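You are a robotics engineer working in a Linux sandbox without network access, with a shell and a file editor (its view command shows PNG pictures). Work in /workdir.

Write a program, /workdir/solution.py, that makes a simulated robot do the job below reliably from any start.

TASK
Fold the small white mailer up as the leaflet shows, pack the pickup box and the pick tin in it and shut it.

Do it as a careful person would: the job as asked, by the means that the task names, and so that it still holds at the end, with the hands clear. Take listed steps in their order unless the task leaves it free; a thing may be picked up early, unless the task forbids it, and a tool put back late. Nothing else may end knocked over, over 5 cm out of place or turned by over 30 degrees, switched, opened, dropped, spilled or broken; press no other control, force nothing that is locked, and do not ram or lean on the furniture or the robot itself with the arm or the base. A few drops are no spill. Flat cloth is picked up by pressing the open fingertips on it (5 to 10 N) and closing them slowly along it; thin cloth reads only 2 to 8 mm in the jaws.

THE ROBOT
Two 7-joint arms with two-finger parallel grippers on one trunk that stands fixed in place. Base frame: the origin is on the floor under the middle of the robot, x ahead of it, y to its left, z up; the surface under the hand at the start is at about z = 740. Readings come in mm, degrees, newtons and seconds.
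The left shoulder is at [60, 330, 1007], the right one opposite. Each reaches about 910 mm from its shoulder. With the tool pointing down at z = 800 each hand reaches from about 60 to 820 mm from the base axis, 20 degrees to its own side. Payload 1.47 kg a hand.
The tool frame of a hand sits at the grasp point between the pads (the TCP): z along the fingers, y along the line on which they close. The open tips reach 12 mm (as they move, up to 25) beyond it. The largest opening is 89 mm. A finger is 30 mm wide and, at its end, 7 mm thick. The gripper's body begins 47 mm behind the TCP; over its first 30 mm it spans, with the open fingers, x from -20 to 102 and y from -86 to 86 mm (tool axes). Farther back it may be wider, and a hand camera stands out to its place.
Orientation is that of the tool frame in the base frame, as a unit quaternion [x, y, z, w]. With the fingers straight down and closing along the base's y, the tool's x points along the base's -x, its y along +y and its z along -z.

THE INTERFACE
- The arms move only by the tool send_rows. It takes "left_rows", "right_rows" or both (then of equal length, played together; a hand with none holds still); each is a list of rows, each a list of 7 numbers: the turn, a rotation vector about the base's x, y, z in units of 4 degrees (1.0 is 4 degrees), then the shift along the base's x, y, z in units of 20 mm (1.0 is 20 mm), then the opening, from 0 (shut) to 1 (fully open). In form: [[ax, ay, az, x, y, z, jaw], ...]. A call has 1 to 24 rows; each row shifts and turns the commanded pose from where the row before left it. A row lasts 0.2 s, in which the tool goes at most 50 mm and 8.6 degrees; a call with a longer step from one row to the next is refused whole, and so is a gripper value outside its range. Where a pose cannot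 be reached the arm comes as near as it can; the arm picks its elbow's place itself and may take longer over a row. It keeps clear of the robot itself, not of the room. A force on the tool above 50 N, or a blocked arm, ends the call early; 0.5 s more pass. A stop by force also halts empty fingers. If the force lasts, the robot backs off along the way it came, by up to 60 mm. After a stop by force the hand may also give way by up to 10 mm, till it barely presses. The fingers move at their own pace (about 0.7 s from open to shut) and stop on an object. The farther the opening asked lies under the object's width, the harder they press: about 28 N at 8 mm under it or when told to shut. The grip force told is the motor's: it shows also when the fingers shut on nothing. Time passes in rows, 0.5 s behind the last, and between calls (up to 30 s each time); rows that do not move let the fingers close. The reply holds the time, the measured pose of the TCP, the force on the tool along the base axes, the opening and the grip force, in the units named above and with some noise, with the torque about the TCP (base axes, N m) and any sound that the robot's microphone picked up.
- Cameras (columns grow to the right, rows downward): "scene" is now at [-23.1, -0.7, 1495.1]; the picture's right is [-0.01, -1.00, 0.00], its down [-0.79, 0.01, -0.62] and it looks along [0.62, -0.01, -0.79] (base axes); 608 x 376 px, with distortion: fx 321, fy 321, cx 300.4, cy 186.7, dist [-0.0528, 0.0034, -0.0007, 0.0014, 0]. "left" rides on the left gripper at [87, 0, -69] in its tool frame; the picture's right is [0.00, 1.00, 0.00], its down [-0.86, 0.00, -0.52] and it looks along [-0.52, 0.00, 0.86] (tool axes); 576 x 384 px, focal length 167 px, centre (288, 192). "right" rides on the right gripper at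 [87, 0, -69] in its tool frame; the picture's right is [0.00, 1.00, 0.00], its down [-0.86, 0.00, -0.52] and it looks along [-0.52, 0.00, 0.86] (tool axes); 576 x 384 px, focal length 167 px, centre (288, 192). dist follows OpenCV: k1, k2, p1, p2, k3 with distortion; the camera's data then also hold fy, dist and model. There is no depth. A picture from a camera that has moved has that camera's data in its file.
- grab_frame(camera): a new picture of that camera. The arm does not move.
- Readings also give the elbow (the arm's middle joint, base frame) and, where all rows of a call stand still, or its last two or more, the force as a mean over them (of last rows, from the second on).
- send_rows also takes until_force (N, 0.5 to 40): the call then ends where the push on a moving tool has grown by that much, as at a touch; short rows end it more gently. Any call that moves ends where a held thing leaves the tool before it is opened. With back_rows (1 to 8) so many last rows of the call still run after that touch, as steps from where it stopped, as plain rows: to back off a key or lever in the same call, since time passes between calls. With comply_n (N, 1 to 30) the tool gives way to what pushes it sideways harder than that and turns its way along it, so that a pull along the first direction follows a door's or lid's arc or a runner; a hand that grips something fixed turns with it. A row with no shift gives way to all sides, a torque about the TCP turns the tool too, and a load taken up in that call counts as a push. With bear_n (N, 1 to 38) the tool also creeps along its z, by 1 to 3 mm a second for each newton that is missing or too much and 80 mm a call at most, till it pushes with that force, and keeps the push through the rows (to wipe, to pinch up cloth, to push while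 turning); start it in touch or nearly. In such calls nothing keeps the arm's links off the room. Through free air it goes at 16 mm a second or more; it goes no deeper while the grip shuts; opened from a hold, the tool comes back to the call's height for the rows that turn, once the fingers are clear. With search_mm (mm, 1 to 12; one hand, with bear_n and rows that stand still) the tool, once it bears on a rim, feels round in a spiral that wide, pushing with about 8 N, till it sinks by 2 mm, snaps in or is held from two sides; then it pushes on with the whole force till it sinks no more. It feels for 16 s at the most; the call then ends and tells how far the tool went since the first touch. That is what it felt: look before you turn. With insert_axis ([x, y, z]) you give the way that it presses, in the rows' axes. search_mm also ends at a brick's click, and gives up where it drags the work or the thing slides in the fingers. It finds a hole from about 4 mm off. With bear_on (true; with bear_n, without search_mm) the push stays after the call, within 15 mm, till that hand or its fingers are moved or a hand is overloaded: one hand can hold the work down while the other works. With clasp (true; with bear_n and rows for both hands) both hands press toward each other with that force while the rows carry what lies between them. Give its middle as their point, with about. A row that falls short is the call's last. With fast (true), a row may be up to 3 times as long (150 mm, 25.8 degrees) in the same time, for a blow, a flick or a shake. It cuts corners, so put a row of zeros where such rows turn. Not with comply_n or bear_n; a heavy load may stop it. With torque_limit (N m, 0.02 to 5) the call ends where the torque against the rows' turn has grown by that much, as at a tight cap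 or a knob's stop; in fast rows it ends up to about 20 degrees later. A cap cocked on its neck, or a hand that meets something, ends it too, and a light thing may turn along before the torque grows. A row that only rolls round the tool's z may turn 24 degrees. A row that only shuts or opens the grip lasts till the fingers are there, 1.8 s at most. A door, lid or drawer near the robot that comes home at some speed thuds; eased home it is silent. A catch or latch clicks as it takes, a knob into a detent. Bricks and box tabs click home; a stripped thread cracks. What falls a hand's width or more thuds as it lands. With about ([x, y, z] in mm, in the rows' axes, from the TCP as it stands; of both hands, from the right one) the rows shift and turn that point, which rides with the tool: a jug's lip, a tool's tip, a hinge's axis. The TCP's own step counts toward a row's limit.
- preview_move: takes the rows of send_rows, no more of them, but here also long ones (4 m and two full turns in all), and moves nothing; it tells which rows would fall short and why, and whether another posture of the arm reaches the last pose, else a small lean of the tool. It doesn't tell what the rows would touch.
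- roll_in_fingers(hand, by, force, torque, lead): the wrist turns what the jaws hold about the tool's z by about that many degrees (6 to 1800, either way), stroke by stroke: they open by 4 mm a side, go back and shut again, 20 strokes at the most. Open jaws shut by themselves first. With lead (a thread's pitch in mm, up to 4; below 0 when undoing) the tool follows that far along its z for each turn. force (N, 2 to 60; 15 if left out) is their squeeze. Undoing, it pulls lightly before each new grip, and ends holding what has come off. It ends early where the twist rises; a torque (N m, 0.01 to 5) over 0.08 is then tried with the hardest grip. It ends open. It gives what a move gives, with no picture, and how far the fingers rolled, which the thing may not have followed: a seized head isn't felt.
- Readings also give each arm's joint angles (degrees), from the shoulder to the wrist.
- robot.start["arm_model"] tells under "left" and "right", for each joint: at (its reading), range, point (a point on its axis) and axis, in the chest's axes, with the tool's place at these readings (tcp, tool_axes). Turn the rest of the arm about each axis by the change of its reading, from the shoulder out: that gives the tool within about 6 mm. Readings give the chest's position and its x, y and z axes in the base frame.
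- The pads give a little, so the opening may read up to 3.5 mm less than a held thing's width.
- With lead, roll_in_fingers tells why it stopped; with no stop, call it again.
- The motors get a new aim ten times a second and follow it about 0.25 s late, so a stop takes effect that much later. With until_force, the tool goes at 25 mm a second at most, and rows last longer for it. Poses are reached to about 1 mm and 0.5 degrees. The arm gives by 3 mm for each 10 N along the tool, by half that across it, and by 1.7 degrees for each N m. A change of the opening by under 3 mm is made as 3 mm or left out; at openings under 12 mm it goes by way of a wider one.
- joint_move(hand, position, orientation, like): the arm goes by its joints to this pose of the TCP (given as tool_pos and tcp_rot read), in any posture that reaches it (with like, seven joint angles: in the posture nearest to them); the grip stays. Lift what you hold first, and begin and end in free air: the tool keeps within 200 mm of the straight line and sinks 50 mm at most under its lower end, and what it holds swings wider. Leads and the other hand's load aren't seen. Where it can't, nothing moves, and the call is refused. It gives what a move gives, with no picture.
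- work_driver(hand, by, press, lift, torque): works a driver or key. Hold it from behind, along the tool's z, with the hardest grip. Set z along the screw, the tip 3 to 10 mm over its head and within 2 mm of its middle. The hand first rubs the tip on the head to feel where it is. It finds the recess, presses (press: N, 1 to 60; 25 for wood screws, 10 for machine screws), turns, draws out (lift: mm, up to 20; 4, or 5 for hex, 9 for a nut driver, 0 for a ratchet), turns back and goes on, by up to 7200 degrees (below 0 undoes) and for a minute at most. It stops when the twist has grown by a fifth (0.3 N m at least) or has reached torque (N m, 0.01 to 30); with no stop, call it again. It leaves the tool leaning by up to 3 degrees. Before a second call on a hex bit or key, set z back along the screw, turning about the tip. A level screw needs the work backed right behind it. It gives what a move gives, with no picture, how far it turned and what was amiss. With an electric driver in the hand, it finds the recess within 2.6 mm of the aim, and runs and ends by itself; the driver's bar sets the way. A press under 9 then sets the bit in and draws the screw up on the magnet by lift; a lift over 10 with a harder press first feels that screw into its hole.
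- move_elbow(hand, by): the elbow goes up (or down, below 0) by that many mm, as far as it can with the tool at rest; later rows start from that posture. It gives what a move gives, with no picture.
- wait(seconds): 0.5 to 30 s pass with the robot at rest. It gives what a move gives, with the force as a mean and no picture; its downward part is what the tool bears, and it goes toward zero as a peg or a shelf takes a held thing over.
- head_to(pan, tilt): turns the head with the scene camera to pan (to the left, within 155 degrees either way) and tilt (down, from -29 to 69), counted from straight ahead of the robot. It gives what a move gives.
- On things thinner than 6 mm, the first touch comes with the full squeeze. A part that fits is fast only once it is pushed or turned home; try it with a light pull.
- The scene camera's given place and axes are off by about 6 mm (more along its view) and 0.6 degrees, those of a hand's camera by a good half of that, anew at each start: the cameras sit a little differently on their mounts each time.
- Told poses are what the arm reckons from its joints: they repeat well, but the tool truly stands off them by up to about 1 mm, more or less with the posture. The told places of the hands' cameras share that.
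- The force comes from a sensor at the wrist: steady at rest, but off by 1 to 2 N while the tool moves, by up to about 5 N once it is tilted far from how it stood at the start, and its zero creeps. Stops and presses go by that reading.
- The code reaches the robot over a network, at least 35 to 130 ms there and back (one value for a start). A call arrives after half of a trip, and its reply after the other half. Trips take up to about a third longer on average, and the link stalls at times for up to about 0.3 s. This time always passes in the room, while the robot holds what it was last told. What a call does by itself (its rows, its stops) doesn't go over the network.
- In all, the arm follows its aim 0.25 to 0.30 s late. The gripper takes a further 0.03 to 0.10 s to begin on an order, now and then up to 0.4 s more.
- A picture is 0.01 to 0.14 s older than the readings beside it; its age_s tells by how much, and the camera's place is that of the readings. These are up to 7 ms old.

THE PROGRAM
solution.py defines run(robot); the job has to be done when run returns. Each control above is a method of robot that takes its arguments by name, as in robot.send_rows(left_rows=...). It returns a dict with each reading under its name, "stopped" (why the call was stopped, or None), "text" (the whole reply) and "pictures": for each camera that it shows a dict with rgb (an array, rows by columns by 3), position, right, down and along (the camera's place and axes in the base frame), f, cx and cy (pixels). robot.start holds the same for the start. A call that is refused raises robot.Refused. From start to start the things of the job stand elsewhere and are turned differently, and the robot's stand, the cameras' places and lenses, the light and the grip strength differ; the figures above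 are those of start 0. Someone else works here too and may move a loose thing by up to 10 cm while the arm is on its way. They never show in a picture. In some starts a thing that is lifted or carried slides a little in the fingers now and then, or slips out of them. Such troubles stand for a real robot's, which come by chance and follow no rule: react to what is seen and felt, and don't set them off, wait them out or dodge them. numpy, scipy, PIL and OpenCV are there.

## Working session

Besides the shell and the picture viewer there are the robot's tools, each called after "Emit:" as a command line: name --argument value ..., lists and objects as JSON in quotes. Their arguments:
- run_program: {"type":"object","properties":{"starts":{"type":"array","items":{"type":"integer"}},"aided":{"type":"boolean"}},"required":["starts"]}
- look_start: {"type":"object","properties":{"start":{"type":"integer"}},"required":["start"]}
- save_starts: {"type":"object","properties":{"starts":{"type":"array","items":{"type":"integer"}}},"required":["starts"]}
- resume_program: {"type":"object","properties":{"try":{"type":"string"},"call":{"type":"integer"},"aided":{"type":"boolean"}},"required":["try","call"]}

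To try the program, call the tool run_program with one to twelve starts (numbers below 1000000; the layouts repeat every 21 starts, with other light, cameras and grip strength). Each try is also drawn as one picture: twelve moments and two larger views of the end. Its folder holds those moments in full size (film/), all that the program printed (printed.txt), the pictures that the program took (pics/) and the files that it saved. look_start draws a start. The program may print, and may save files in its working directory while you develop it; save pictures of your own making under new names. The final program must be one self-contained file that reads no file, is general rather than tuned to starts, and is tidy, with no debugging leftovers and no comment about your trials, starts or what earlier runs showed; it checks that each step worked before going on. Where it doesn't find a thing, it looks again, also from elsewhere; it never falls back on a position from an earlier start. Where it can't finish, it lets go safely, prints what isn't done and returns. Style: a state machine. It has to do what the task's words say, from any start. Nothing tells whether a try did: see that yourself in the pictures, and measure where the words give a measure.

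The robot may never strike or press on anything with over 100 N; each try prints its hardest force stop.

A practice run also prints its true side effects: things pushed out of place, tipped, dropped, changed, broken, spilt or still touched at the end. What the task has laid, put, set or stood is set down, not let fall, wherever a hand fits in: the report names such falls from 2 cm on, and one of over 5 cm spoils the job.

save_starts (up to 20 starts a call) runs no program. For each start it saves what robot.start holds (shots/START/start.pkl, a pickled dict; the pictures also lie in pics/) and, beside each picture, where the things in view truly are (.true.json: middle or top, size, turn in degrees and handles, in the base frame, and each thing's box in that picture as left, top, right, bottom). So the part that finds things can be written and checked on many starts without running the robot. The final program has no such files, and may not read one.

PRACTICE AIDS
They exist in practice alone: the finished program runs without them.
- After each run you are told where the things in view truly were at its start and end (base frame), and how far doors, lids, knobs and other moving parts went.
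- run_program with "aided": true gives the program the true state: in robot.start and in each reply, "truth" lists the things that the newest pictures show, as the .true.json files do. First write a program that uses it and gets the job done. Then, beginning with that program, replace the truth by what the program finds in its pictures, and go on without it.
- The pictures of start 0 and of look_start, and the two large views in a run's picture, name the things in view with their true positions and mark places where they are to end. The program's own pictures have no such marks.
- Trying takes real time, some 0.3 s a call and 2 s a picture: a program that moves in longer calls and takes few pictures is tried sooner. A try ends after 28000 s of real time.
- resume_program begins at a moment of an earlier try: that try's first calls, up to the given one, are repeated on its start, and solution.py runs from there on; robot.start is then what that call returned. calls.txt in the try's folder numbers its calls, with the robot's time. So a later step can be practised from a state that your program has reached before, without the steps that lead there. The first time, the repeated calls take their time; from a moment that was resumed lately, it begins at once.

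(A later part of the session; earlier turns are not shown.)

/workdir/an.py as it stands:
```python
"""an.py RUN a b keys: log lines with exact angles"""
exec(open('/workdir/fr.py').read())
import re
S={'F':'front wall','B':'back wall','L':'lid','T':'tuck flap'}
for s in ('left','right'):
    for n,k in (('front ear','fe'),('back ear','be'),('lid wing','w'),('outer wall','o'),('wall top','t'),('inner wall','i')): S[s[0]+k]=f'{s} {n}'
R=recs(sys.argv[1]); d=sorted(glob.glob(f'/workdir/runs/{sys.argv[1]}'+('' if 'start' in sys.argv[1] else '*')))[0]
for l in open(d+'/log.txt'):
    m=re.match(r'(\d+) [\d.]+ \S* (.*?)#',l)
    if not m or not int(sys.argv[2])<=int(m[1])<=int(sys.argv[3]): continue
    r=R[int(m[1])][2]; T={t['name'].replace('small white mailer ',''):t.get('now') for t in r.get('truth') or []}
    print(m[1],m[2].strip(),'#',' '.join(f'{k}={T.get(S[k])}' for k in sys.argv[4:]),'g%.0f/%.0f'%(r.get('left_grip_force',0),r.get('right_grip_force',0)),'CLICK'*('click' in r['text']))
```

```bash
cd /workdir && python3 an.py 065_start14 170 218 F B lo lt li ro rt ri | cut -c1-200; echo; python3 an.py 065_start4 175 215 F B lo lt li | cut -c1-200; cat tab.py
```

```text
170 |R 1.6,-86.0,40.8 F-3.7,-0.7,11.1 w89.5 # F=92.6 B=None lo=90.3 lt=54.0 li=9.8 ro=0.0 rt=0.9 ri=None g0/6 
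171 |R -0.2,-85.9,46.3 F0.3,-0.7,4.3 w56.9 # F=89.0 B=None lo=90.4 lt=53.9 li=9.3 ro=0.0 rt=0.9 ri=None g0/0 
172 |L 1.9,80.3,80.1 F-0.0,0.6,0.8 w49.6 |R 0.8,-85.9,44.8 F0.6,1.2,8.9 w57.6 # F=None B=None lo=90.4 lt=53.9 li=9.2 ro=0.0 rt=0.9 ri=None g0/0 
173 |R 0.2,-86.4,44.5 F0.4,0.7,8.8 w63.6 # F=None B=87.0 lo=90.4 lt=54.0 li=9.1 ro=0.0 rt=0.9 ri=None g0/1 
174 |L 0.0,71.1,67.7 F-0.0,1.1,0.8 w53.5 |r 0.3,-86.5,44.4 F0.6,0.6,8.7 w63.6 # F=None B=None lo=90.4 lt=67.9 li=9.8 ro=0.0 rt=0.9 ri=None g0/1 
175 |L 0.3,71.6,10.3 F0.5,-0.3,-0.1 w35.5 |r 0.1,-87.1,44.0 F0.3,0.1,8.5 w63.6 # F=89.1 B=87.5 lo=90.3 lt=99.1 li=52.0 ro=0.0 rt=0.9 ri=None g1/2 
176 |L 0.1,84.9,17.6 F-0.3,-0.0,-0.6 w10.0 |r 1.0,-86.9,45.1 F0.5,-0.3,4.0 w63.1 # F=88.8 B=85.7 lo=89.6 lt=79.2 li=100.2 ro=1.1 rt=0.9 ri=None g2/0 
177 |L 0.1,84.9,17.7 F-0.1,0.2,-0.5 w10.0 |R -0.2,-86.9,44.2 F-0.1,-0.1,8.4 w63.6 # F=88.8 B=87.2 lo=89.6 lt=79.3 li=100.1 ro=1.1 rt=0.9 ri=None g1/2 
178 |L -0.2,82.8,14.4 F0.3,0.6,-0.3 w13.7 |r -0.1,-86.5,44.1 F0.2,0.4,8.0 w63.6 # F=89.0 B=87.5 lo=89.6 lt=80.1 li=99.1 ro=0.9 rt=0.9 ri=None g0/1 
179 |L -0.4,80.4,89.9 F-0.2,-0.5,0.0 w39.6 |r -0.1,-86.6,44.0 F0.4,0.5,7.8 w63.6 # F=None B=87.5 lo=89.6 lt=80.2 li=99.0 ro=0.9 rt=0.9 ri=None g0/1 
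180 |L -0.4,80.1,95.3 F0.0,-0.2,-0.5 w0.0 |r -0.1,-86.6,44.0 F0.3,0.6,7.7 w63.6 # F=None B=87.5 lo=89.6 lt=80.3 li=98.9 ro=0.9 rt=0.9 ri=None g22/1 
181 |L -0.2,80.0,71.5 F0.0,-0.2,-0.6 w0.0 |r -0.4,-86.6,43.9 F-0.1,0.3,8.0 w63.6 # F=89.2 B=None lo=89.6 lt=80.3 li=98.9 ro=0.9 rt=0.9 ri=None g22/1 CLICK
182 |L -0.8,79.6,61.3 F5.9,-2.2,12.2 w0.0 |r -0.5,-86.6,43.8 F-0.1,0.6,7.6 w63.6 # F=89.2 B=None lo=89.6 lt=80.4 li=98.8 ro=0.9 rt=0.9 ri=None g23/1 
183 |L -0.9,79.8,61.1 F5.0,-3.1,12.6 w0.0 |r -0.5,-86.6,43.8 F-0.0,0.5,7.8 w63.6 # F=89.2 B=None lo=89.5 lt=80.7 li=98.5 ro=0.9 rt=0.9 ri=None g22/0 
184 |L -0.9,79.6,60.8 F2.7,-2.7,14.6 w0.0 |r -0.6,-86.6,43.8 F0.1,0.5,7.6 w63.6 # F=89.2 B=None lo=89.6 lt=83.5 li=95.7 ro=0.9 rt=0.9 ri=None g23/1 
185 |L -0.9,79.4,60.3 F3.4,-1.3,16.2 w0.0 |r -0.6,-86.6,43.8 F0.2,0.6,7.5 w63.6 # F=89.2 B=None lo=89.5 lt=89.9 li=89.4 ro=0.9 rt=0.9 ri=None g23/1 
186 |L -0.9,79.3,60.2 F2.0,-0.9,16.0 w0.0 |r -0.6,-86.6,43.8 F0.2,0.4,7.7 w63.6 # F=89.2 B=None lo=89.6 lt=90.9 li=89.1 ro=0.9 rt=0.9 ri=None g23/0 
187 |L -0.8,89.3,110.6 F-0.3,0.1,-0.4 w0.0 |r -0.5,-86.7,43.8 F-0.2,0.1,7.9 w63.6 # F=89.2 B=88.2 lo=89.5 lt=91.1 li=88.2 ro=0.9 rt=0.9 ri=None g23/0 
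188 |R -0.6,-139.6,128.2 F0.4,-0.1,0.4 w0.0 # F=None B=88.3 lo=89.5 lt=91.1 li=88.2 ro=None rt=None ri=None g22/23 
189 |L -0.1,269.4,250.1 F0.0,0.0,-0.6 w0.0 # F=89.3 B=88.3 lo=None lt=91.1 li=88.2 ro=0.8 rt=0.9 ri=0.3 g23/23 
190 joint_move |l -0.0,270.1,250.3 F0.1,0.0,-0.5 w0.0 # F=89.3 B=88.3 lo=None lt=91.1 li=88.2 ro=0.8 rt=0.9 ri=0.3 g23/23 
191 |R -1.0,-269.6,249.2 F0.3,0.4,0.9 w0.0 # F=None B=None lo=89.5 lt=91.1 li=88.2 ro=0.8 rt=0.9 ri=0.3 g23/23 
192 |R 0.1,-270.2,249.3 F-0.2,0.2,0.6 w0.0 # F=None B=None lo=89.5 lt=91.1 li=88.2 ro=0.8 rt=0.9 ri=0.3 g23/22 
193 |L -0.5,150.9,150.4 F-0.1,0.3,-0.6 w0.0 |R 0.2,-150.0,149.2 F0.1,0.3,0.3 w0.0 # F=None B=None lo=89.5 lt=91.1 li=88.2 ro=0.8 rt=0.9 ri=0.3 g23/23 
194 left # F=None B=None lo=89.5 lt=91.1 li=88.2 ro=0.8 rt=0.9 ri=0.3 g0/0 
195 right # F=None B=None lo=89.5 lt=91.1 li=88.2 ro=0.8 rt=0.9 ri=0.3 g0/0 
196 |L -53.4,41.7,23.4 F-0.0,0.4,1.6 w2.9 # F=90.2 B=88.3 lo=89.5 lt=91.1 li=88.2 ro=None rt=None ri=None g25/23 
197 right # F=90.2 B=88.3 lo=89.5 lt=91.1 li=88.2 ro=None rt=None ri=None g0/0 
198 |R -0.6,-238.7,129.9 F-0.0,0.2,0.2 w0.0 # F=90.2 B=88.3 lo=89.5 lt=91.1 li=88.2 ro=None rt=None ri=0.3 g25/22 
199 |L -53.6,47.4,30.1 F0.9,-0.4,3.3 w2.9 |R -0.7,-201.8,12.6 F-0.1,0.5,0.1 w0.0 # F=90.2 B=88.3 lo=89.5 lt=91.1 li=88.2 ro=0.6 rt=0.8 ri=0.3 g26/22 
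200 |L -51.7,43.8,23.1 F-0.1,1.0,6.7 w3.1 |R -0.5,-77.1,92.6 F0.9,-2.3,0.8 w0.0 # F=89.6 B=None lo=89.5 lt=91.1 li=88.2 ro=90.4 rt=28.8 ri=12.0 g25/22 
201 |l -52.0,43.8,22.9 F-0.9,1.8,6.9 w2.9 |R -0.3,-69.4,91.9 F0.7,-0.6,1.9 w0.0 # F=89.7 B=None lo=89.5 lt=91.1 li=88.2 ro=90.4 rt=30.3 ri=10.2 g25/23 
202 right # F=89.7 B=None lo=89.5 lt=91.1 li=88.2 ro=90.4 rt=30.4 ri=10.2 g0/0 
203 |l -51.7,43.7,22.9 F0.3,0.6,5.2 w2.9 |R -1.2,-77.2,79.0 F0.4,-1.3,2.0 w49.9 # F=89.7 B=None lo=89.5 lt=91.1 li=88.2 ro=90.4 rt=50.8 ri=11.4 g26/0 
204 |l -51.7,43.7,22.9 F-0.3,2.0,6.2 w2.9 |R -0.5,-71.4,66.2 F-0.5,-0.7,2.0 w53.2 # F=89.7 B=None lo=89.5 lt=91.1 li=88.2 ro=90.4 rt=67.9 ri=10.4 g24/0 
205 |l -51.7,43.4,22.8 F1.1,-0.5,4.4 w2.9 |R -0.9,-71.2,9.9 F-0.1,1.5,1.3 w35.5 # F=89.7 B=87.7 lo=89.5 lt=91.1 li=88.2 ro=89.6 rt=98.5 ri=53.9 g25/0 
206 |R -0.4,-84.4,17.0 F-0.0,0.6,0.2 w10.0 # F=90.0 B=87.8 lo=89.5 lt=91.1 li=88.2 ro=89.7 rt=78.6 ri=100.9 g24/1 
207 |L -51.5,42.8,23.0 F0.9,2.1,5.0 w2.9 |R -0.3,-84.5,17.1 F0.1,0.5,0.4 w10.0 # F=90.0 B=87.8 lo=89.5 lt=91.1 li=88.2 ro=89.6 rt=79.3 ri=100.2 g25/1 
208 |l -51.7,42.2,22.7 F2.0,0.6,3.8 w2.9 |R 0.1,-82.9,13.8 F0.2,0.1,0.5 w14.4 # F=89.9 B=87.8 lo=89.5 lt=91.1 li=88.2 ro=89.6 rt=79.9 ri=99.3 g25/0 
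209 |l -51.9,41.9,22.7 F1.8,0.3,4.0 w2.9 |R 0.3,-79.9,89.9 F0.2,0.0,0.8 w40.4 # F=89.9 B=None lo=89.5 lt=91.1 li=88.2 ro=89.6 rt=80.0 ri=99.2 g25/0 
210 |l -52.1,41.8,22.7 F1.1,1.4,6.2 w2.9 |R 0.2,-79.8,95.1 F0.2,0.0,0.6 w0.0 # F=89.9 B=None lo=89.5 lt=91.1 li=88.2 ro=89.6 rt=80.0 ri=99.2 g25/20 
211 |l -52.0,41.8,22.7 F1.3,0.6,5.0 w2.9 |R -0.6,-79.8,71.2 F-0.0,0.3,0.5 w0.0 # F=89.9 B=None lo=89.5 lt=91.1 li=88.2 ro=89.6 rt=80.1 ri=99.1 g25/21 
212 |l -52.3,41.7,22.8 F0.9,0.5,5.0 w2.9 |R -0.2,-80.3,62.4 F4.1,1.8,10.9 w0.0 # F=89.5 B=None lo=89.5 lt=91.1 li=88.2 ro=89.6 rt=80.7 ri=98.5 g25/21 CLICK
213 |l -52.4,41.7,22.8 F1.8,0.3,4.2 w2.9 |R -0.3,-80.3,62.1 F3.2,2.8,14.6 w0.0 # F=89.5 B=None lo=89.5 lt=91.1 li=88.2 ro=89.6 rt=81.0 ri=98.2 g26/21 
214 |l -52.3,41.7,22.7 F1.1,0.3,4.7 w2.9 |R -0.5,-80.3,61.9 F3.0,2.3,15.2 w0.0 # F=89.5 B=None lo=89.5 lt=91.1 li=88.2 ro=89.6 rt=81.6 ri=97.6 g24/20 
215 |l -52.4,41.7,22.7 F1.5,-0.9,4.0 w2.9 |R -0.4,-80.7,62.0 F2.5,3.7,15.9 w0.0 # F=89.5 B=None lo=89.5 lt=91.1 li=88.2 ro=89.5 rt=82.7 ri=96.5 g25/21 
216 |l -52.4,41.6,22.7 F1.0,0.1,5.0 w2.9 |R -0.6,-80.5,60.9 F2.5,0.2,16.5 w0.0 # F=89.5 B=None lo=89.5 lt=91.1 li=88.2 ro=89.5 rt=88.8 ri=90.5 g25/20 
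217 |l -52.4,41.5,22.6 F1.4,-0.1,4.9 w2.9 |R 0.2,-90.5,110.6 F0.5,0.2,0.9 w0.0 # F=89.5 B=None lo=89.5 lt=91.1 li=88.2 ro=89.5 rt=89.0 ri=90.3 g25/21 
218 |L -54.3,66.0,85.1 F0.5,0.6,-1.0 w30.0 # F=89.5 B=None lo=89.5 lt=91.1 li=88.2 ro=89.5 rt=89.0 ri=90.3 g0/21 

175 |R 0.1,-87.4,44.2 F0.3,-0.3,6.1 w63.9 # F=89.2 B=None lo=90.4 lt=51.9 li=9.3 g0/0 
176 |L 1.2,71.6,67.2 F0.3,0.7,1.2 w53.6 |r 0.1,-87.5,44.2 F0.1,-0.5,6.3 w63.9 # F=None B=None lo=90.4 lt=67.9 li=10.0 g0/1 
177 |L 1.2,71.7,10.1 F0.0,-0.5,0.0 w36.3 |r 0.1,-87.7,43.9 F0.3,-0.4,5.7 w63.9 # F=89.8 B=89.5 lo=90.3 lt=99.1 li=52.0 g1/0 
178 |L 1.0,84.3,16.9 F0.5,-0.7,-0.7 w10.3 |r 0.1,-87.3,43.3 F0.1,-0.7,5.6 w63.9 # F=90.5 B=90.2 lo=89.9 lt=69.4 li=109.2 g6/1 
179 |L 1.1,82.8,13.8 F-0.2,0.5,-0.3 w13.6 |r 0.1,-86.9,43.3 F0.3,0.0,5.6 w63.9 # F=90.5 B=90.2 lo=89.9 lt=69.4 li=109.1 g0/1 
180 |L 1.0,79.2,89.8 F-0.2,-0.3,-0.1 w39.6 |r 0.1,-86.9,43.3 F0.0,0.0,5.8 w63.9 # F=90.5 B=None lo=89.9 lt=69.5 li=109.0 g0/0 
181 |L 1.7,79.7,94.7 F0.3,-0.5,-0.7 w0.0 |r 0.1,-86.9,43.3 F0.1,0.1,5.5 w63.9 # F=90.5 B=None lo=89.9 lt=69.5 li=109.0 g22/0 
182 |L 0.8,79.3,70.3 F0.0,0.0,-0.3 w0.0 |r 0.1,-86.9,43.3 F0.1,-0.2,5.4 w63.9 # F=90.5 B=None lo=89.9 lt=69.5 li=108.9 g23/1 
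183 |L 0.7,79.1,62.7 F3.7,-2.0,15.4 w0.0 |r -0.0,-86.9,43.4 F0.4,0.0,5.3 w63.9 # F=90.5 B=None lo=89.9 lt=69.6 li=108.7 g23/0 
184 |L 0.7,79.2,62.5 F2.2,-0.3,17.9 w0.0 |r -0.0,-86.9,43.4 F0.5,0.0,5.4 w63.9 # F=90.5 B=None lo=89.9 lt=69.6 li=108.7 g23/0 
185 |L 0.6,79.3,62.5 F2.0,-1.5,17.6 w0.0 |r -0.0,-86.9,43.4 F0.4,0.2,5.2 w63.9 # F=90.5 B=None lo=89.9 lt=69.6 li=108.7 g23/1 
186 |L 0.6,79.3,62.4 F0.5,-1.3,18.3 w0.0 |r -0.0,-86.9,43.4 F0.4,0.1,5.1 w63.9 # F=90.5 B=None lo=89.9 lt=69.6 li=108.7 g23/0 
187 |L 0.8,89.4,109.6 F0.2,0.0,-0.4 w0.0 |r 0.1,-87.0,43.3 F0.7,-0.3,5.0 w63.9 # F=90.5 B=90.2 lo=89.8 lt=69.7 li=108.6 g22/0 
188 |L 1.7,97.7,41.4 F0.0,-0.5,0.0 w86.0 |r 0.1,-87.1,43.3 F-0.1,-0.3,5.7 w63.9 # F=90.5 B=None lo=89.8 lt=69.6 li=108.5 g0/0 
189 |L 0.7,77.3,49.9 F-0.4,-0.1,-0.2 w72.0 |r 0.1,-87.1,43.3 F-0.2,-0.3,5.9 w63.9 # F=None B=90.2 lo=89.8 lt=69.6 li=108.4 g0/0 
190 |L 0.3,72.5,10.0 F-0.1,-0.9,-0.9 w35.6 |r 0.1,-87.4,43.0 F0.3,-0.7,5.1 w63.9 # F=90.8 B=90.4 lo=87.9 lt=67.6 li=88.1 g0/0 
191 |L 1.0,84.5,16.7 F-0.3,-2.3,-1.1 w11.3 |r -0.1,-87.0,43.0 F0.4,0.0,5.1 w63.9 # F=90.7 B=90.3 lo=89.8 lt=69.5 li=108.6 g4/0 
192 |L 0.8,82.8,13.6 F-0.6,1.7,-0.3 w14.5 |r -0.0,-86.9,43.0 F0.3,0.0,5.1 w63.9 # F=90.7 B=90.3 lo=89.8 lt=69.6 li=108.4 g1/0 
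193 |L 0.1,79.2,89.1 F-0.2,-0.1,-0.1 w40.5 |r -0.0,-87.0,43.1 F0.6,-0.1,5.2 w63.9 # F=90.7 B=None lo=89.8 lt=69.6 li=108.3 g0/0 
194 |L 0.2,79.4,94.8 F-0.0,0.2,-0.4 w0.0 |r -0.0,-87.0,43.1 F0.3,-0.3,5.1 w63.9 # F=90.7 B=None lo=89.8 lt=69.6 li=108.2 g21/0 
195 |L 0.3,79.0,70.5 F-0.1,-0.4,-0.3 w0.0 |r -0.0,-87.0,43.1 F0.0,0.0,5.2 w63.9 # F=90.6 B=None lo=89.8 lt=69.6 li=108.2 g21/0 
196 |L 0.1,77.7,61.6 F5.1,-4.9,12.2 w0.0 |r -0.0,-86.8,43.2 F0.4,0.3,5.5 w63.9 # F=90.6 B=None lo=89.8 lt=69.7 li=108.0 g21/0 
197 |L -0.2,77.6,61.3 F4.3,-2.4,15.3 w0.0 |r -0.0,-86.8,43.3 F0.2,0.2,5.3 w63.9 # F=90.6 B=None lo=89.8 lt=69.7 li=108.0 g20/0 
198 |L -0.2,77.6,61.1 F2.4,-1.8,16.6 w0.0 |r -0.1,-86.8,43.3 F0.4,0.2,5.3 w63.9 # F=90.6 B=None lo=89.8 lt=69.8 li=108.0 g21/0 
199 |L -0.3,77.3,60.8 F1.3,-1.1,18.5 w0.0 |r -0.1,-86.8,43.3 F0.4,0.1,5.2 w63.9 # F=90.6 B=None lo=89.8 lt=69.8 li=107.9 g20/0 
200 |L 0.1,89.4,109.7 F-0.1,-0.5,-0.7 w0.0 |r -0.0,-87.1,43.3 F0.7,-0.1,5.2 w63.9 # F=90.6 B=None lo=89.8 lt=69.6 li=108.0 g21/0 
201 |L 0.5,97.8,42.1 F-0.7,-0.0,0.0 w86.0 |r -0.0,-87.1,43.3 F0.1,-0.6,5.6 w63.7 # F=90.7 B=None lo=89.8 lt=69.7 li=107.8 g0/0 
202 |L 0.5,77.6,49.9 F0.0,-0.2,-0.1 w72.0 |r 0.1,-87.1,43.3 F0.2,-0.3,5.5 w63.9 # F=None B=90.3 lo=89.8 lt=69.7 li=107.8 g0/0 
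203 |L 0.0,70.8,11.1 F-0.3,1.6,-0.3 w36.3 |r 0.2,-87.6,43.1 F0.5,-0.7,5.5 w63.9 # F=90.9 B=90.5 lo=89.2 lt=70.0 li=81.5 g1/0 
204 |L 0.7,82.7,17.6 F-0.5,-2.9,-0.7 w11.5 |r -0.3,-87.2,42.6 F0.6,0.2,4.4 w63.9 # F=91.0 B=90.8 lo=89.8 lt=69.6 li=107.7 g4/1 
205 |L 0.5,81.5,13.9 F0.1,0.2,-0.5 w13.6 |r -0.4,-87.5,42.5 F0.4,0.0,4.4 w63.9 # F=91.1 B=90.9 lo=89.8 lt=74.1 li=104.9 g0/0 
206 |L 0.6,79.0,89.8 F0.1,0.0,-0.3 w39.6 |r -0.4,-87.5,42.5 F0.7,-0.1,4.6 w63.9 # F=91.0 B=None lo=89.7 lt=74.8 li=104.3 g0/0 
207 |L 0.4,78.5,96.0 F-0.2,-0.1,-0.6 w0.0 |r -0.4,-87.5,42.6 F0.4,-0.2,4.5 w63.9 # F=91.0 B=None lo=89.7 lt=74.9 li=104.1 g22/1 
208 |L 0.6,78.8,71.7 F0.3,-0.1,-0.4 w0.0 |r -0.4,-87.5,42.6 F0.4,-0.2,4.6 w63.9 # F=91.0 B=None lo=89.7 lt=75.1 li=104.0 g23/0 
209 |L 0.2,79.1,62.3 F5.5,-2.3,15.1 w0.0 |r -0.4,-87.5,42.5 F0.5,0.0,4.5 w63.9 # F=91.0 B=None lo=89.6 lt=84.2 li=95.6 g22/0 CLICK
210 |L 0.0,79.0,61.9 F2.9,-2.2,15.7 w0.0 |r -0.4,-87.5,42.6 F0.6,-0.1,4.6 w63.9 # F=91.0 B=None lo=89.6 lt=87.1 li=93.3 g22/0 
211 |L 0.2,78.8,61.6 F3.0,-1.9,16.3 w0.0 |r -0.5,-87.5,42.6 F0.6,-0.2,4.5 w63.9 # F=91.0 B=None lo=89.6 lt=89.1 li=91.4 g22/0 
212 |L 0.1,78.2,61.0 F2.1,-0.8,17.6 w0.0 |r -0.5,-87.5,42.6 F0.8,-0.2,4.4 w63.9 # F=91.0 B=None lo=90.0 lt=94.1 li=86.4 g23/1 
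213 |L 0.1,78.2,61.0 F2.3,-0.8,18.0 w0.0 |r -0.5,-87.5,42.6 F0.6,-0.2,4.5 w63.9 # F=91.0 B=None lo=90.0 lt=94.2 li=86.2 g23/0 
214 |L -0.2,88.9,110.5 F0.2,0.4,-0.7 w0.0 |r -0.4,-87.6,42.5 F0.5,-0.6,4.7 w63.9 # F=91.0 B=90.8 lo=89.5 lt=93.1 li=86.2 g23/0 
215 |R -0.9,-139.8,129.1 F0.4,-0.4,-0.2 w0.0 # F=90.6 B=None lo=89.5 lt=93.1 li=86.2 g22/23 
"""tab.py RUN from to: the tab's place in the side wall's plane"""
import sys,glob,pickle,math,numpy as np
def recs(d):
    f=open(d+'/rec.pkl','rb'); out=[]
    while True:
        try: out.append(pickle.load(f))
        except EOFError: return out
def tab(o,t,i):
    w,z=88.2,1.5
    for L,a in ((59,o),(6.9,o+t),(59.9,o+t+i)):
        w+=L*math.cos(math.radians(a)); z+=L*math.sin(math.radians(a))
    return w,z
if __name__=='__main__':
  for d in sorted(glob.glob(f'/workdir/runs/{sys.argv[1]}*')):
    print(d); A={}
    for n,name,kw,r in recs(d):
        for t in r.get('truth') or []:
            if 'now' in t: A[t['name'].replace('small white mailer ','')]=t['now']
        if not int(sys.argv[2])<=n<=int(sys.argv[3]): continue
        for s in ('left','right'):
            v=[A.get(f'{s} {k}',0) for k in ('outer wall','wall top','inner wall')]
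            if v[2]>70 and f'{s}_rows' in kw:
                print(n,s,'o %.1f t %.1f i %.1f'%tuple(v),'tab w %.2f z %.2f'%tab(*v),'F',np.round(r[s+'_contact_force']),'w',r[s+'_width'],'ears %.1f %.1f'%(A.get(s+' front ear',0),A.get(s+' back ear',0)),'F/B %.1f %.1f'%(A['front wall'],A['back wall']),'CLICK'*('click' in r['text']))
```

```bash
cd /workdir && python3 an.py 064_start1 152 220 F B lo lt li | cut -c1-200; cat h4.py
```

```text
153 |L 1.6,270.7,250.4 F0.3,-0.3,-0.2 w0.0 # F=72.6 B=65.9 lo=None lt=None li=None g20/18 
154 |L 2.1,270.9,250.4 F0.4,-0.2,-0.3 w0.0 # F=72.6 B=65.9 lo=None lt=None li=None g21/18 
155 |R -0.2,-269.6,250.4 F-0.5,0.5,0.1 w0.0 # F=None B=None lo=0.0 lt=0.1 li=-0.0 g20/18 
156 |R 0.3,-270.2,249.7 F-0.5,0.4,0.1 w0.0 # F=None B=None lo=0.0 lt=0.1 li=-0.0 g20/19 
157 |L 1.7,150.3,150.1 F-0.2,-0.4,-0.8 w0.0 |R -0.2,-149.9,149.9 F-0.6,0.2,0.1 w0.0 # F=None B=None lo=0.0 lt=0.1 li=-0.0 g20/19 
158 left # F=None B=None lo=0.0 lt=0.1 li=-0.0 g0/0 
159 right # F=None B=None lo=0.0 lt=0.1 li=-0.0 g0/0 
160 |R -53.9,-42.1,22.1 F-0.9,0.3,0.3 w3.0 # F=90.0 B=65.8 lo=None lt=0.1 li=-0.0 g20/22 
161 left # F=90.0 B=65.8 lo=None lt=0.1 li=-0.0 g0/0 
162 |L 2.3,240.7,129.5 F0.3,-0.7,-0.6 w0.0 # F=89.9 B=65.9 lo=None lt=0.0 li=-0.0 g20/22 
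163 |L 2.1,203.2,12.9 F0.6,-0.5,-0.3 w0.0 |R -52.9,-45.8,29.0 F-0.9,0.6,0.4 w3.0 # F=90.0 B=66.1 lo=-0.0 lt=0.0 li=-0.0 g20/22 
164 |L 2.5,77.9,94.3 F-0.6,1.0,1.5 w0.0 |R -51.4,-42.7,21.8 F1.0,0.2,2.0 w3.3 # F=89.6 B=66.1 lo=90.5 lt=26.8 li=12.3 g19/22 
165 |L 2.1,69.6,92.7 F0.7,0.5,1.2 w0.0 |r -53.0,-42.1,22.0 F-0.5,-0.1,4.1 w3.0 # F=89.8 B=66.1 lo=90.4 lt=30.1 li=10.9 g20/22 
166 left # F=89.8 B=66.1 lo=90.4 lt=29.9 li=10.8 g0/0 
167 |L 2.7,77.7,80.2 F0.4,1.5,0.5 w50.3 |r -52.8,-42.0,21.9 F-0.4,-0.0,4.6 w3.0 # F=89.7 B=66.1 lo=90.4 lt=49.1 li=11.7 g0/22 
168 |R -53.7,-65.7,86.0 F-0.5,0.7,-0.1 w30.0 # F=89.4 B=66.1 lo=90.4 lt=51.4 li=10.6 g0/0 
169 |R 0.1,-148.6,148.9 F-0.7,0.4,-0.1 w88.4 # F=89.3 B=66.1 lo=90.4 lt=52.1 li=10.5 g0/0 
170 right # F=89.3 B=66.1 lo=90.4 lt=52.1 li=10.5 g0/0 
171 |R 4.2,-85.7,41.0 F-3.1,-0.5,9.6 w89.5 # F=None B=80.0 lo=90.2 lt=52.9 li=9.8 g0/5 
172 |R 1.5,-85.6,44.3 F-0.2,0.6,6.8 w58.1 # F=None B=90.3 lo=90.3 lt=53.2 li=9.4 g0/0 
173 |R 1.2,-85.7,44.1 F-0.5,0.6,5.4 w64.0 # F=None B=87.9 lo=90.3 lt=53.2 li=9.3 g0/1 
174 |L 2.5,72.3,67.6 F-0.0,1.0,1.1 w53.3 |r 1.1,-85.8,44.0 F-0.5,0.5,5.3 w64.0 # F=None B=None lo=90.4 lt=68.9 li=9.9 g0/1 
175 |L 2.6,67.8,55.7 F0.8,-0.6,1.4 w53.3 |r 1.2,-85.9,43.9 F-0.5,-0.0,5.2 w64.0 # F=None B=88.1 lo=90.3 lt=78.2 li=9.6 g0/0 
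176 |L 3.0,69.7,50.4 F0.1,-0.7,1.4 w42.9 |r 1.2,-86.0,43.8 F-0.5,-0.0,5.1 w64.0 # F=None B=88.2 lo=89.3 lt=88.3 li=8.7 g1/1 
177 |L 3.0,70.9,40.1 F0.9,0.7,3.0 w38.1 |r 1.2,-86.0,43.8 F-0.6,0.1,5.2 w64.0 # F=None B=88.3 lo=90.4 lt=99.6 li=17.5 g1/0 
178 |L 2.0,70.4,26.2 F-0.3,-1.1,1.7 w41.4 |r 1.1,-86.0,43.8 F-0.4,0.2,5.2 w64.0 # F=89.8 B=88.3 lo=90.3 lt=99.4 li=34.1 g1/0 
179 |L 2.2,70.7,16.8 F0.9,-0.4,0.8 w38.9 |r 1.1,-86.0,43.8 F-0.6,0.4,5.2 w64.0 # F=89.8 B=88.3 lo=90.3 lt=99.0 li=45.2 g0/0 
180 |L 2.3,72.3,11.8 F-0.2,0.4,2.5 w35.5 |r 1.1,-86.1,43.8 F-0.7,-0.0,5.2 w64.0 # F=89.8 B=88.3 lo=90.2 lt=99.2 li=52.1 g2/1 
181 |L 2.3,76.1,12.5 F0.7,-0.2,-1.2 w27.4 |r 1.4,-86.6,43.7 F-0.6,-0.5,5.0 w64.0 # F=89.9 B=88.4 lo=89.2 lt=98.2 li=61.8 g3/0 
182 |L 1.9,79.6,15.5 F0.4,-2.7,-0.7 w21.8 |r 1.0,-85.9,43.8 F-0.6,0.7,4.9 w64.0 # F=90.2 B=88.5 lo=88.9 lt=84.8 li=81.0 g6/0 
183 |L 2.7,81.9,17.3 F0.4,-0.5,-0.7 w18.1 |r 1.1,-86.5,43.6 F-0.5,-0.2,5.1 w64.0 # F=90.3 B=88.5 lo=89.1 lt=76.5 li=93.6 g5/1 
184 |L 2.5,83.3,17.5 F0.5,-2.5,-0.3 w16.3 |r 1.0,-86.2,43.6 F-0.5,0.3,5.1 w64.0 # F=90.3 B=88.5 lo=89.3 lt=73.7 li=98.4 g10/0 
185 |L 2.4,86.5,17.0 F0.4,1.4,-1.6 w9.6 |r 1.0,-86.4,43.6 F-0.7,-0.1,5.0 w64.0 # F=90.3 B=88.5 lo=90.0 lt=70.1 li=109.9 g9/0 
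186 |L 2.6,84.1,15.1 F0.4,1.8,-0.4 w14.4 |r 0.9,-86.0,43.6 F-0.6,0.6,5.0 w64.0 # F=90.2 B=88.5 lo=89.6 lt=78.8 li=100.4 g1/0 
187 |L 2.2,81.0,15.3 F0.1,1.3,-0.6 w20.4 |r 0.9,-86.0,43.6 F-0.5,0.5,5.1 w64.0 # F=90.2 B=88.5 lo=89.6 lt=79.1 li=100.1 g1/0 
def _left(self):
    arms = self.arms
    self.look_from_both_sides()
    self.raise_side_wall(LEFT)
    def brace(u, z, jaw, step=40):
        return jaws_at((u, -88, z), upright(-Y), jaw, step)
    self.leave_front_wall(RIGHT)
    arms.go(RIGHT, self.lookout(RIGHT).but(jaw=88))
    self.locate(RIGHT)
    arms.go(RIGHT, brace(3, 80, 88), brace(3, 68, 88), brace(3, 49, 88, 5))
    arms.go(RIGHT, *(brace(*st) for st in ((2, 48, 80), (1, 46.5, 72), (0, 45, 64), (-1, 44, 56), (-1, 44, 56), (-1, 44, 56))))
    arms.go(RIGHT, brace(-1, 45.5, 62).but(rows=2))
    side = LEFT
    for station in ((45, 72, 98, 5), (43, 64, 94, 15), (50, 58, 90, 20), (52, 44, 90, 15), (50, 30, 90, 10), (51, 18, 90, 3), (54, 11, 90),
                    (62, 13, 90), (70, 15, 90), (74, 17, 90), (77, 17, 90), (80, 17, 90), (76, 15, 90), (70, 15, 90)):
        arms.go(side, astride(side, *station))
        if np.linalg.norm(arms.force(side)) > 22: raise SystemExit
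    raise SystemExit
Job.left_wall = _left
```

```bash
cd /workdir && ls runs | tr '\n' ' '; for r in 054 055 059_start2 060; do python3 tab.py $r 0 999 | grep -v "w 0.0\|w 40\|w 39" | cut -c1-150 | head -50; done
```

```text
003_start0 004_start20 005_start20 006_start20 007_start20 008_start20 009_start20 010_start20 011_start20 012_start20 013_start20 014_start13 014_start20 015_start13 015_start20 016_start20 017_start16 018_start16 019_start16 020_start16 021_start16 022_start16 023_start16 024_start16 025_start16 026_start16 027_start16 028_start16 029_start16 030_start16 031_start16 032_start16 033_start16 034_start16 035_start16 036_start16 037_start16 038_start16 039_start16 040_start16 041_start16 042_start16 043_start16 044_start16 045_start16 046_start0 046_start16 046_start9 047_start0 048_start0 048_start16 048_start9 049_start0 050_start0 051_start0 052_start0 053_start0 054_start0 055_start0 056_start0 057_start0 058_start0 059_start1 059_start10 059_start11 059_start14 059_start15 059_start2 059_start3 059_start4 060_start1 060_start3 061_start1 062_start1 063_start1 064_start1 065_start10 065_start11 065_start14 065_start15 065_start3 065_start4 /workdir/runs/054_start0
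129 left o 89.4 t 72.7 i 100.1 tab w 74.12 z 3.27 F [-1. -4.  6.] w 16.0 ears 89.5 89.5 F/B 91.3 91.3 
130 left o 90.0 t 69.1 i 111.0 tab w 81.86 z 3.06 F [ 1. -3.  0.] w 9.2 ears 89.5 89.5 F/B 91.4 91.4 
131 left o 90.0 t 69.2 i 110.9 tab w 81.85 z 3.05 F [-4.  1. 14.] w 9.2 ears 89.5 89.5 F/B 91.4 91.4 
132 left o 89.7 t 69.6 i 106.5 tab w 77.67 z 3.20 F [ 0. -2.  0.] w 12.8 ears 89.5 89.5 F/B 91.4 91.4 
133 left o 89.7 t 69.6 i 106.6 tab w 77.77 z 3.19 F [0. 0. 4.] w 13.2 ears 89.5 89.5 F/B 91.4 91.4 
134 left o 90.0 t 68.7 i 111.3 tab w 81.77 z 3.11 F [-0.  0. -2.] w 9.5 ears 89.6 89.6 F/B 91.4 91.3 
135 left o 90.0 t 69.6 i 110.5 tab w 81.84 z 3.01 F [ 2. -1.  1.] w 9.2 ears 89.5 89.5 F/B 91.4 91.3 
136 left o 90.0 t 69.6 i 109.9 tab w 81.21 z 3.01 F [ 2. -0.  3.] w 12.5 ears 89.5 89.5 F/B 91.4 91.3 
137 left o 89.9 t 69.5 i 109.4 tab w 80.59 z 3.04 F [1. 1. 3.] w 12.5 ears 89.5 89.5 F/B 91.4 91.3 
147 left o 89.8 t 70.6 i 108.3 tab w 80.55 z 2.93 F [-0.  0.  0.] w 12.0 ears 89.5 89.5 F/B 91.4 91.0 
/workdir/runs/055_start0
132 left o 89.3 t 73.1 i 99.2 tab w 73.59 z 3.32 F [ 0. -2.  5.] w 16.5 ears 89.5 89.5 F/B 91.1 91.0 
133 left o 90.0 t 69.5 i 110.5 tab w 81.74 z 3.02 F [-0. -1. -1.] w 9.2 ears 89.5 89.5 F/B 91.3 91.3 
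134 left o 90.0 t 70.2 i 109.9 tab w 81.81 z 2.94 F [ 5. -3.  9.] w 9.5 ears 89.5 89.5 F/B 91.3 91.3 
135 left o 90.0 t 70.8 i 109.3 tab w 81.79 z 2.87 F [ 3. -1. 15.] w 9.5 ears 89.5 89.5 F/B 91.3 91.3 
136 left o 89.9 t 71.3 i 108.9 tab w 81.88 z 2.82 F [ 3. -3. 14.] w 9.5 ears 89.5 89.5 F/B 91.3 91.3 
137 left o 89.9 t 71.7 i 108.5 tab w 81.86 z 2.78 F [ 1. -1. 16.] w 9.5 ears 89.5 89.5 F/B 91.3 91.3 
138 left o 89.9 t 73.3 i 106.9 tab w 81.80 z 2.59 F [ 5. -2. 22.] w 9.5 ears 89.5 89.5 F/B 91.3 91.3 
139 left o 89.8 t 75.1 i 105.1 tab w 81.74 z 2.40 F [ 2. -3. 23.] w 9.5 ears 89.5 89.5 F/B 91.3 91.3 
140 left o 89.7 t 80.2 i 100.2 tab w 81.82 z 1.81 F [ 2.  0. 25.] w 9.5 ears 89.5 89.5 F/B 91.3 91.3 CLICK
141 left o 89.7 t 80.3 i 100.1 tab w 81.82 z 1.80 F [ 1. -1.  3.] w 9.5 ears 89.5 89.5 F/B 91.3 91.3 
142 left o 89.6 t 80.7 i 98.8 tab w 80.87 z 1.77 F [0. 0. 0.] w 13.5 ears 89.5 89.5 F/B 91.3 91.2 
156 left o 89.6 t 93.7 i 85.6 tab w 80.57 z 0.21 F [-0.  0.  0.] w 2.8 ears 89.5 89.5 F/B 90.6 90.9 
159 left o 89.5 t 93.4 i 85.9 tab w 80.57 z 0.26 F [-0.  0.  1.] w 2.8 ears 89.5 89.5 F/B 90.0 88.6 
160 left o 89.5 t 93.3 i 86.0 tab w 80.57 z 0.27 F [0. 2. 5.] w 2.8 ears 89.5 89.4 F/B 89.8 88.6 
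165 right o 89.3 t 73.5 i 98.6 tab w 73.37 z 3.31 F [-0.  2.  6.] w 16.8 ears 89.4 89.4 F/B 90.1 87.7 
166 right o 89.9 t 71.8 i 108.3 tab w 81.75 z 2.77 F [ 1.  1. -3.] w 9.2 ears 89.5 89.5 F/B 90.1 87.4 
167 right o 89.9 t 72.3 i 107.8 tab w 81.73 z 2.71 F [5. 2. 7.] w 9.5 ears 89.5 89.5 F/B 90.1 87.4 
168 right o 89.9 t 73.0 i 107.2 tab w 81.81 z 2.63 F [ 6.  2. 11.] w 9.5 ears 89.5 89.5 F/B 90.1 87.4 
169 right o 89.9 t 73.5 i 106.7 tab w 81.80 z 2.57 F [ 3.  1. 15.] w 9.5 ears 89.5 89.5 F/B 90.1 87.4 
170 right o 89.8 t 74.0 i 106.2 tab w 81.78 z 2.52 F [ 3.  1. 14.] w 9.5 ears 89.5 89.5 F/B 90.1 87.5 
171 right o 89.7 t 79.2 i 101.1 tab w 81.74 z 1.93 F [ 4.  1. 21.] w 9.5 ears 89.5 89.5 F/B 90.1 87.5 
172 right o 89.7 t 80.4 i 100.0 tab w 81.82 z 1.79 F [ 4.  2. 22.] w 9.5 ears 89.5 89.5 F/B 90.1 88.5 CLICK
173 right o 89.7 t 80.6 i 99.8 tab w 81.81 z 1.76 F [ 3.  0. 24.] w 9.5 ears 89.5 89.5 F/B 90.1 88.9 
174 right o 89.7 t 80.7 i 99.7 tab w 81.81 z 1.75 F [ 1.  0. 24.] w 9.5 ears 89.5 89.5 F/B 90.1 88.9 
175 right o 89.7 t 80.8 i 99.6 tab w 81.81 z 1.74 F [1. 2. 5.] w 9.5 ears 89.5 89.5 F/B 90.1 88.9 
176 right o 89.6 t 80.8 i 98.4 tab w 80.55 z 1.76 F [0. 1. 0.] w 13.5 ears 89.5 89.5 F/B 90.2 89.1 
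182 left o 89.5 t 93.2 i 86.1 tab w 80.57 z 0.29 F [-0.  0.  0.] w 30.0 ears 89.5 89.5 F/B 90.1 89.1 
183 left o 89.5 t 93.2 i 86.1 tab w 80.57 z 0.29 F [-0.  0.  0.] w 30.0 ears 89.5 89.5 F/B 90.1 89.3 
204 left o 89.5 t 93.2 i 86.1 tab w 80.57 z 0.29 F [-0.  0.  0.] w 68.0 ears 89.5 89.5 F/B 90.1 89.3 
206 left o 89.5 t 93.2 i 86.1 tab w 80.57 z 0.29 F [-0. -0.  0.] w 68.0 ears 89.5 89.5 F/B 90.1 89.3 
208 left o 89.5 t 93.2 i 86.1 tab w 80.57 z 0.29 F [-0. -0.  1.] w 68.0 ears 89.5 89.5 F/B 90.1 89.3 
209 left o 89.5 t 93.2 i 86.1 tab w 80.57 z 0.29 F [-0.  0.  0.] w 42.0 ears 89.5 89.5 F/B 90.1 89.3 
210 left o 89.5 t 93.2 i 86.1 tab w 80.57 z 0.29 F [-0.  0. -1.] w 42.0 ears 89.5 89.5 F/B 90.1 89.3 
211 left o 89.5 t 93.2 i 86.1 tab w 80.57 z 0.29 F [-0.  0. -1.] w 42.0 ears 89.5 89.5 F/B 90.1 89.3 
213 left o 89.5 t 93.2 i 86.1 tab w 80.57 z 0.29 F [-0. -0. -0.] w 42.0 ears 89.5 89.5 F/B 90.1 89.3 
214 left o 89.5 t 93.2 i 86.1 tab w 80.57 z 0.29 F [0. 0. 1.] w 42.0 ears 89.5 89.5 F/B 90.1 89.3 
215 left o 89.5 t 93.2 i 86.1 tab w 80.57 z 0.29 F [0. 0. 0.] w 50.0 ears 89.5 89.5 F/B 90.1 89.3 
217 left o 89.5 t 93.2 i 86.1 tab w 80.57 z 0.29 F [-0.  0.  0.] w 88.8 ears 89.5 89.5 F/B 90.1 89.3 
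224 right o 89.5 t 93.5 i 85.8 tab w 80.57 z 0.25 F [0. 1. 0.] w 76.0 ears 89.5 89.5 F/B 90.1 89.3 
226 right o 89.5 t 93.5 i 85.8 tab w 80.57 z 0.25 F [0. 1. 0.] w 76.5 ears 89.5 89.5 F/B 90.1 89.3 
229 right o 89.5 t 93.5 i 85.8 tab w 80.57 z 0.25 F [0. 1. 0.] w 76.5 ears 89.5 89.5 F/B 90.1 89.3 
231 right o 89.5 t 93.5 i 85.8 tab w 80.57 z 0.25 F [0. 1. 0.] w 76.5 ears 89.5 89.5 F/B 90.1 89.3 
234 right o 89.5 t 93.5 i 85.8 tab w 80.57 z 0.25 F [0. 1. 0.] w 76.5 ears 89.5 89.5 F/B 90.1 89.3 
236 right o 89.5 t 93.5 i 85.8 tab w 80.57 z 0.25 F [0. 1. 1.] w 76.5 ears 89.5 89.5 F/B 90.1 89.3 
239 right o 89.5 t 93.5 i 85.8 tab w 80.57 z 0.25 F [-0.  1.  0.] w 76.5 ears 89.5 89.5 F/B 90.1 89.3 
241 right o 89.5 t 93.5 i 85.8 tab w 80.57 z 0.25 F [-0.  1.  0.] w 76.5 ears 89.5 89.5 F/B 90.1 89.3 
243 right o 89.5 t 93.5 i 85.8 tab w 80.57 z 0.25 F [0. 1. 0.] w 76.5 ears 89.5 89.5 F/B 90.1 89.3 
246 right o 89.5 t 93.5 i 85.8 tab w 80.57 z 0.25 F [0. 1. 0.] w 76.5 ears 89.5 89.5 F/B 90.1 89.3 
248 right o 89.5 t 93.5 i 85.8 tab w 80.57 z 0.25 F [0. 1. 0.] w 76.5 ears 89.5 89.5 F/B 90.1 89.3 
/workdir/runs/059_start2
147 left o 88.3 t 72.5 i 87.2 tab w 61.00 z 7.20 F [-1. -1. -0.] w 29.6 ears 89.4 89.4 F/B 91.4 91.4 
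148 left o 89.8 t 69.5 i 107.5 tab w 78.61 z 3.13 F [-0. -2. -1.] w 12.8 ears 89.5 89.5 F/B 91.4 91.4 
149 left o 90.0 t 68.6 i 111.2 tab w 81.57 z 3.12 F [-1. -0. -2.] w 10.4 ears 89.5 89.5 F/B 91.4 91.4 
150 left o 90.0 t 68.5 i 111.5 tab w 81.78 z 3.13 F [ 2. -0.  4.] w 10.0 ears 89.6 89.6 F/B 91.4 91.4 
151 left o 90.0 t 68.5 i 111.5 tab w 81.78 z 3.13 F [ 4. -2. 13.] w 10.0 ears 89.6 89.6 F/B 91.4 91.4 
152 left o 90.0 t 68.5 i 111.5 tab w 81.78 z 3.13 F [ 5. -2. 12.] w 10.0 ears 89.6 89.6 F/B 91.4 91.4 
153 left o 90.0 t 68.5 i 111.5 tab w 81.78 z 3.13 F [ 2. -1. 16.] w 10.0 ears 89.6 89.6 F/B 91.4 91.4 
154 left o 90.0 t 68.5 i 111.5 tab w 81.78 z 3.13 F [ 4. -2. 21.] w 10.4 ears 89.6 89.6 F/B 91.4 91.4 
155 left o 90.0 t 68.5 i 111.5 tab w 81.78 z 3.13 F [ 3. -2. 23.] w 10.4 ears 89.6 89.6 F/B 91.4 91.4 
156 left o 90.0 t 68.5 i 111.5 tab w 81.78 z 3.13 F [ 3. -2. 23.] w 10.4 ears 89.6 89.6 F/B 91.4 91.4 
157 left o 90.0 t 68.5 i 111.5 tab w 81.78 z 3.13 F [ 0. -1. 26.] w 10.4 ears 89.6 89.6 F/B 91.4 91.4 
158 left o 90.0 t 68.4 i 111.6 tab w 81.78 z 3.14 F [ 5. -2. 31.] w 10.4 ears 89.6 89.6 F/B 91.4 91.4 
159 left o 90.0 t 68.3 i 111.6 tab w 81.68 z 3.15 F [ 2. -1. 31.] w 10.4 ears 89.6 89.6 F/B 91.4 91.4 
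160 left o 90.0 t 68.3 i 111.7 tab w 81.79 z 3.15 F [ 2. -2. 32.] w 10.4 ears 89.6 89.6 F/B 91.4 91.4 
161 left o 90.1 t 67.8 i 112.1 tab w 81.70 z 3.20 F [2. 0. 8.] w 10.0 ears 89.6 89.6 F/B 91.4 91.4 
162 left o 89.9 t 65.6 i 111.3 tab w 78.68 z 3.55 F [-0. -1.  1.] w 14.4 ears 89.5 89.5 F/B 91.4 91.4 
163 left o 90.2 t 63.8 i 115.9 tab w 81.69 z 3.62 F [ 1.  1. -5.] w 23.2 ears 89.7 89.7 F/B 86.0 84.5 
164 left o 89.9 t 69.2 i 110.9 tab w 81.86 z 3.06 F [ 0.  1. -3.] w 19.2 ears 89.5 89.5 F/B 85.3 81.9 
165 left o 89.9 t 70.0 i 110.1 tab w 81.82 z 2.97 F [-0.  2. -3.] w 16.8 ears 89.5 89.5 F/B 85.2 81.9 
166 left o 89.9 t 69.7 i 110.4 tab w 81.84 z 3.01 F [ 3. -2. -4.] w 10.4 ears 89.5 89.5 F/B 85.2 81.9 
167 left o 89.9 t 68.9 i 111.1 tab w 81.77 z 3.10 F [ 4. -2. -2.] w 10.0 ears 89.5 89.5 F/B 85.2 81.7 
168 left o 90.0 t 68.3 i 111.7 tab w 81.79 z 3.15 F [ 4. -1. -1.] w 9.6 ears 89.5 89.5 F/B 85.2 81.6 
169 left o 90.0 t 67.8 i 112.2 tab w 81.81 z 3.21 F [ 3.  0. -2.] w 9.6 ears 89.5 89.5 F/B 85.2 81.5 
170 left o 90.0 t 67.6 i 112.3 tab w 81.72 z 3.23 F [ 4. -1. -0.] w 9.6 ears 89.5 89.5 F/B 85.2 81.5 
171 left o 89.7 t 59.8 i 112.7 tab w 74.43 z 4.66 F [ 2. -4. -8.] w 27.6 ears 89.5 89.4 F/B 83.6 81.5 
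/workdir/runs/060_start1
173 left o 88.3 t 72.0 i 86.8 tab w 60.15 z 7.62 F [ 0. -1. -0.] w 28.5 ears 89.4 89.4 F/B 91.4 91.4 
174 left o 89.6 t 66.1 i 107.4 tab w 75.13 z 3.87 F [ 0. -1. -0.] w 14.4 ears 89.5 89.5 F/B 91.3 91.4 
175 left o 89.7 t 65.8 i 108.7 tab w 76.18 z 3.77 F [ 0.  0. -1.] w 13.7 ears 89.5 89.5 F/B 91.5 91.4 
176 left o 90.2 t 65.7 i 114.1 tab w 81.70 z 3.42 F [ 0.  2. -2.] w 9.2 ears 89.7 89.7 F/B 91.5 91.4 
177 left o 90.2 t 65.8 i 114.1 tab w 81.80 z 3.41 F [ 5. -3.  8.] w 9.6 ears 89.7 89.7 F/B 91.5 91.4 
178 left o 90.2 t 66.0 i 113.9 tab w 81.79 z 3.38 F [ 6. -4. 11.] w 9.6 ears 89.7 89.7 F/B 91.5 91.4 
179 left o 90.2 t 66.3 i 113.6 tab w 81.77 z 3.35 F [ 5. -3. 11.] w 9.6 ears 89.7 89.7 F/B 91.4 91.4 
180 left o 90.1 t 66.6 i 113.3 tab w 81.76 z 3.33 F [ 4. -1. 12.] w 9.6 ears 89.6 89.6 F/B 91.4 91.4 
181 left o 90.1 t 67.4 i 112.6 tab w 81.83 z 3.24 F [ 6. -5. 13.] w 9.6 ears 89.6 89.6 F/B 91.4 91.4 
182 left o 90.1 t 67.6 i 112.4 tab w 81.82 z 3.22 F [2. 1. 3.] w 9.6 ears 89.6 89.6 F/B 91.4 91.4 
183 left o 89.9 t 66.4 i 110.8 tab w 78.95 z 3.45 F [ 0. -1.  1.] w 14.1 ears 89.5 89.5 F/B 91.4 91.4 
184 left o 88.7 t 49.6 i 109.8 tab w 62.04 z 9.50 F [ 0.  0. -6.] w 24.8 ears 89.2 89.3 F/B 84.2 91.4 
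185 left o 90.3 t 49.0 i 122.9 tab w 74.53 z 5.65 F [ 1.  3. -4.] w 20.7 ears 89.8 89.8 F/B 84.3 91.4 
186 left o 90.4 t 60.4 i 119.1 tab w 81.66 z 3.96 F [ 3.  1. -4.] w 15.9 ears 89.9 89.9 F/B 84.3 85.3 
187 left o 90.3 t 62.5 i 117.2 tab w 81.75 z 3.75 F [ 4.  1. -4.] w 12.9 ears 89.8 89.8 F/B 84.5 85.3 
188 left o 90.2 t 64.0 i 115.8 tab w 81.78 z 3.60 F [ 4.  1. -4.] w 10.0 ears 89.7 89.7 F/B 84.6 85.2 
189 left o 90.2 t 65.4 i 114.4 tab w 81.71 z 3.45 F [5. 1. 2.] w 10.0 ears 89.7 89.7 F/B 85.8 84.9 
190 left o 90.1 t 66.7 i 113.2 tab w 81.75 z 3.32 F [ 7. -0.  9.] w 10.0 ears 89.6 89.6 F/B 86.1 84.7 
192 left o 89.4 t 55.7 i 108.2 tab w 65.95 z 7.07 F [ 0. -0. -1.] w 21.8 ears 89.3 89.3 F/B 80.1 80.0 
195 left o 89.3 t 55.6 i 108.1 tab w 65.76 z 7.18 F [ 0. -0. -1.] w 21.8 ears 89.3 89.3 F/B 80.0 80.0 
/workdir/runs/060_start3
```

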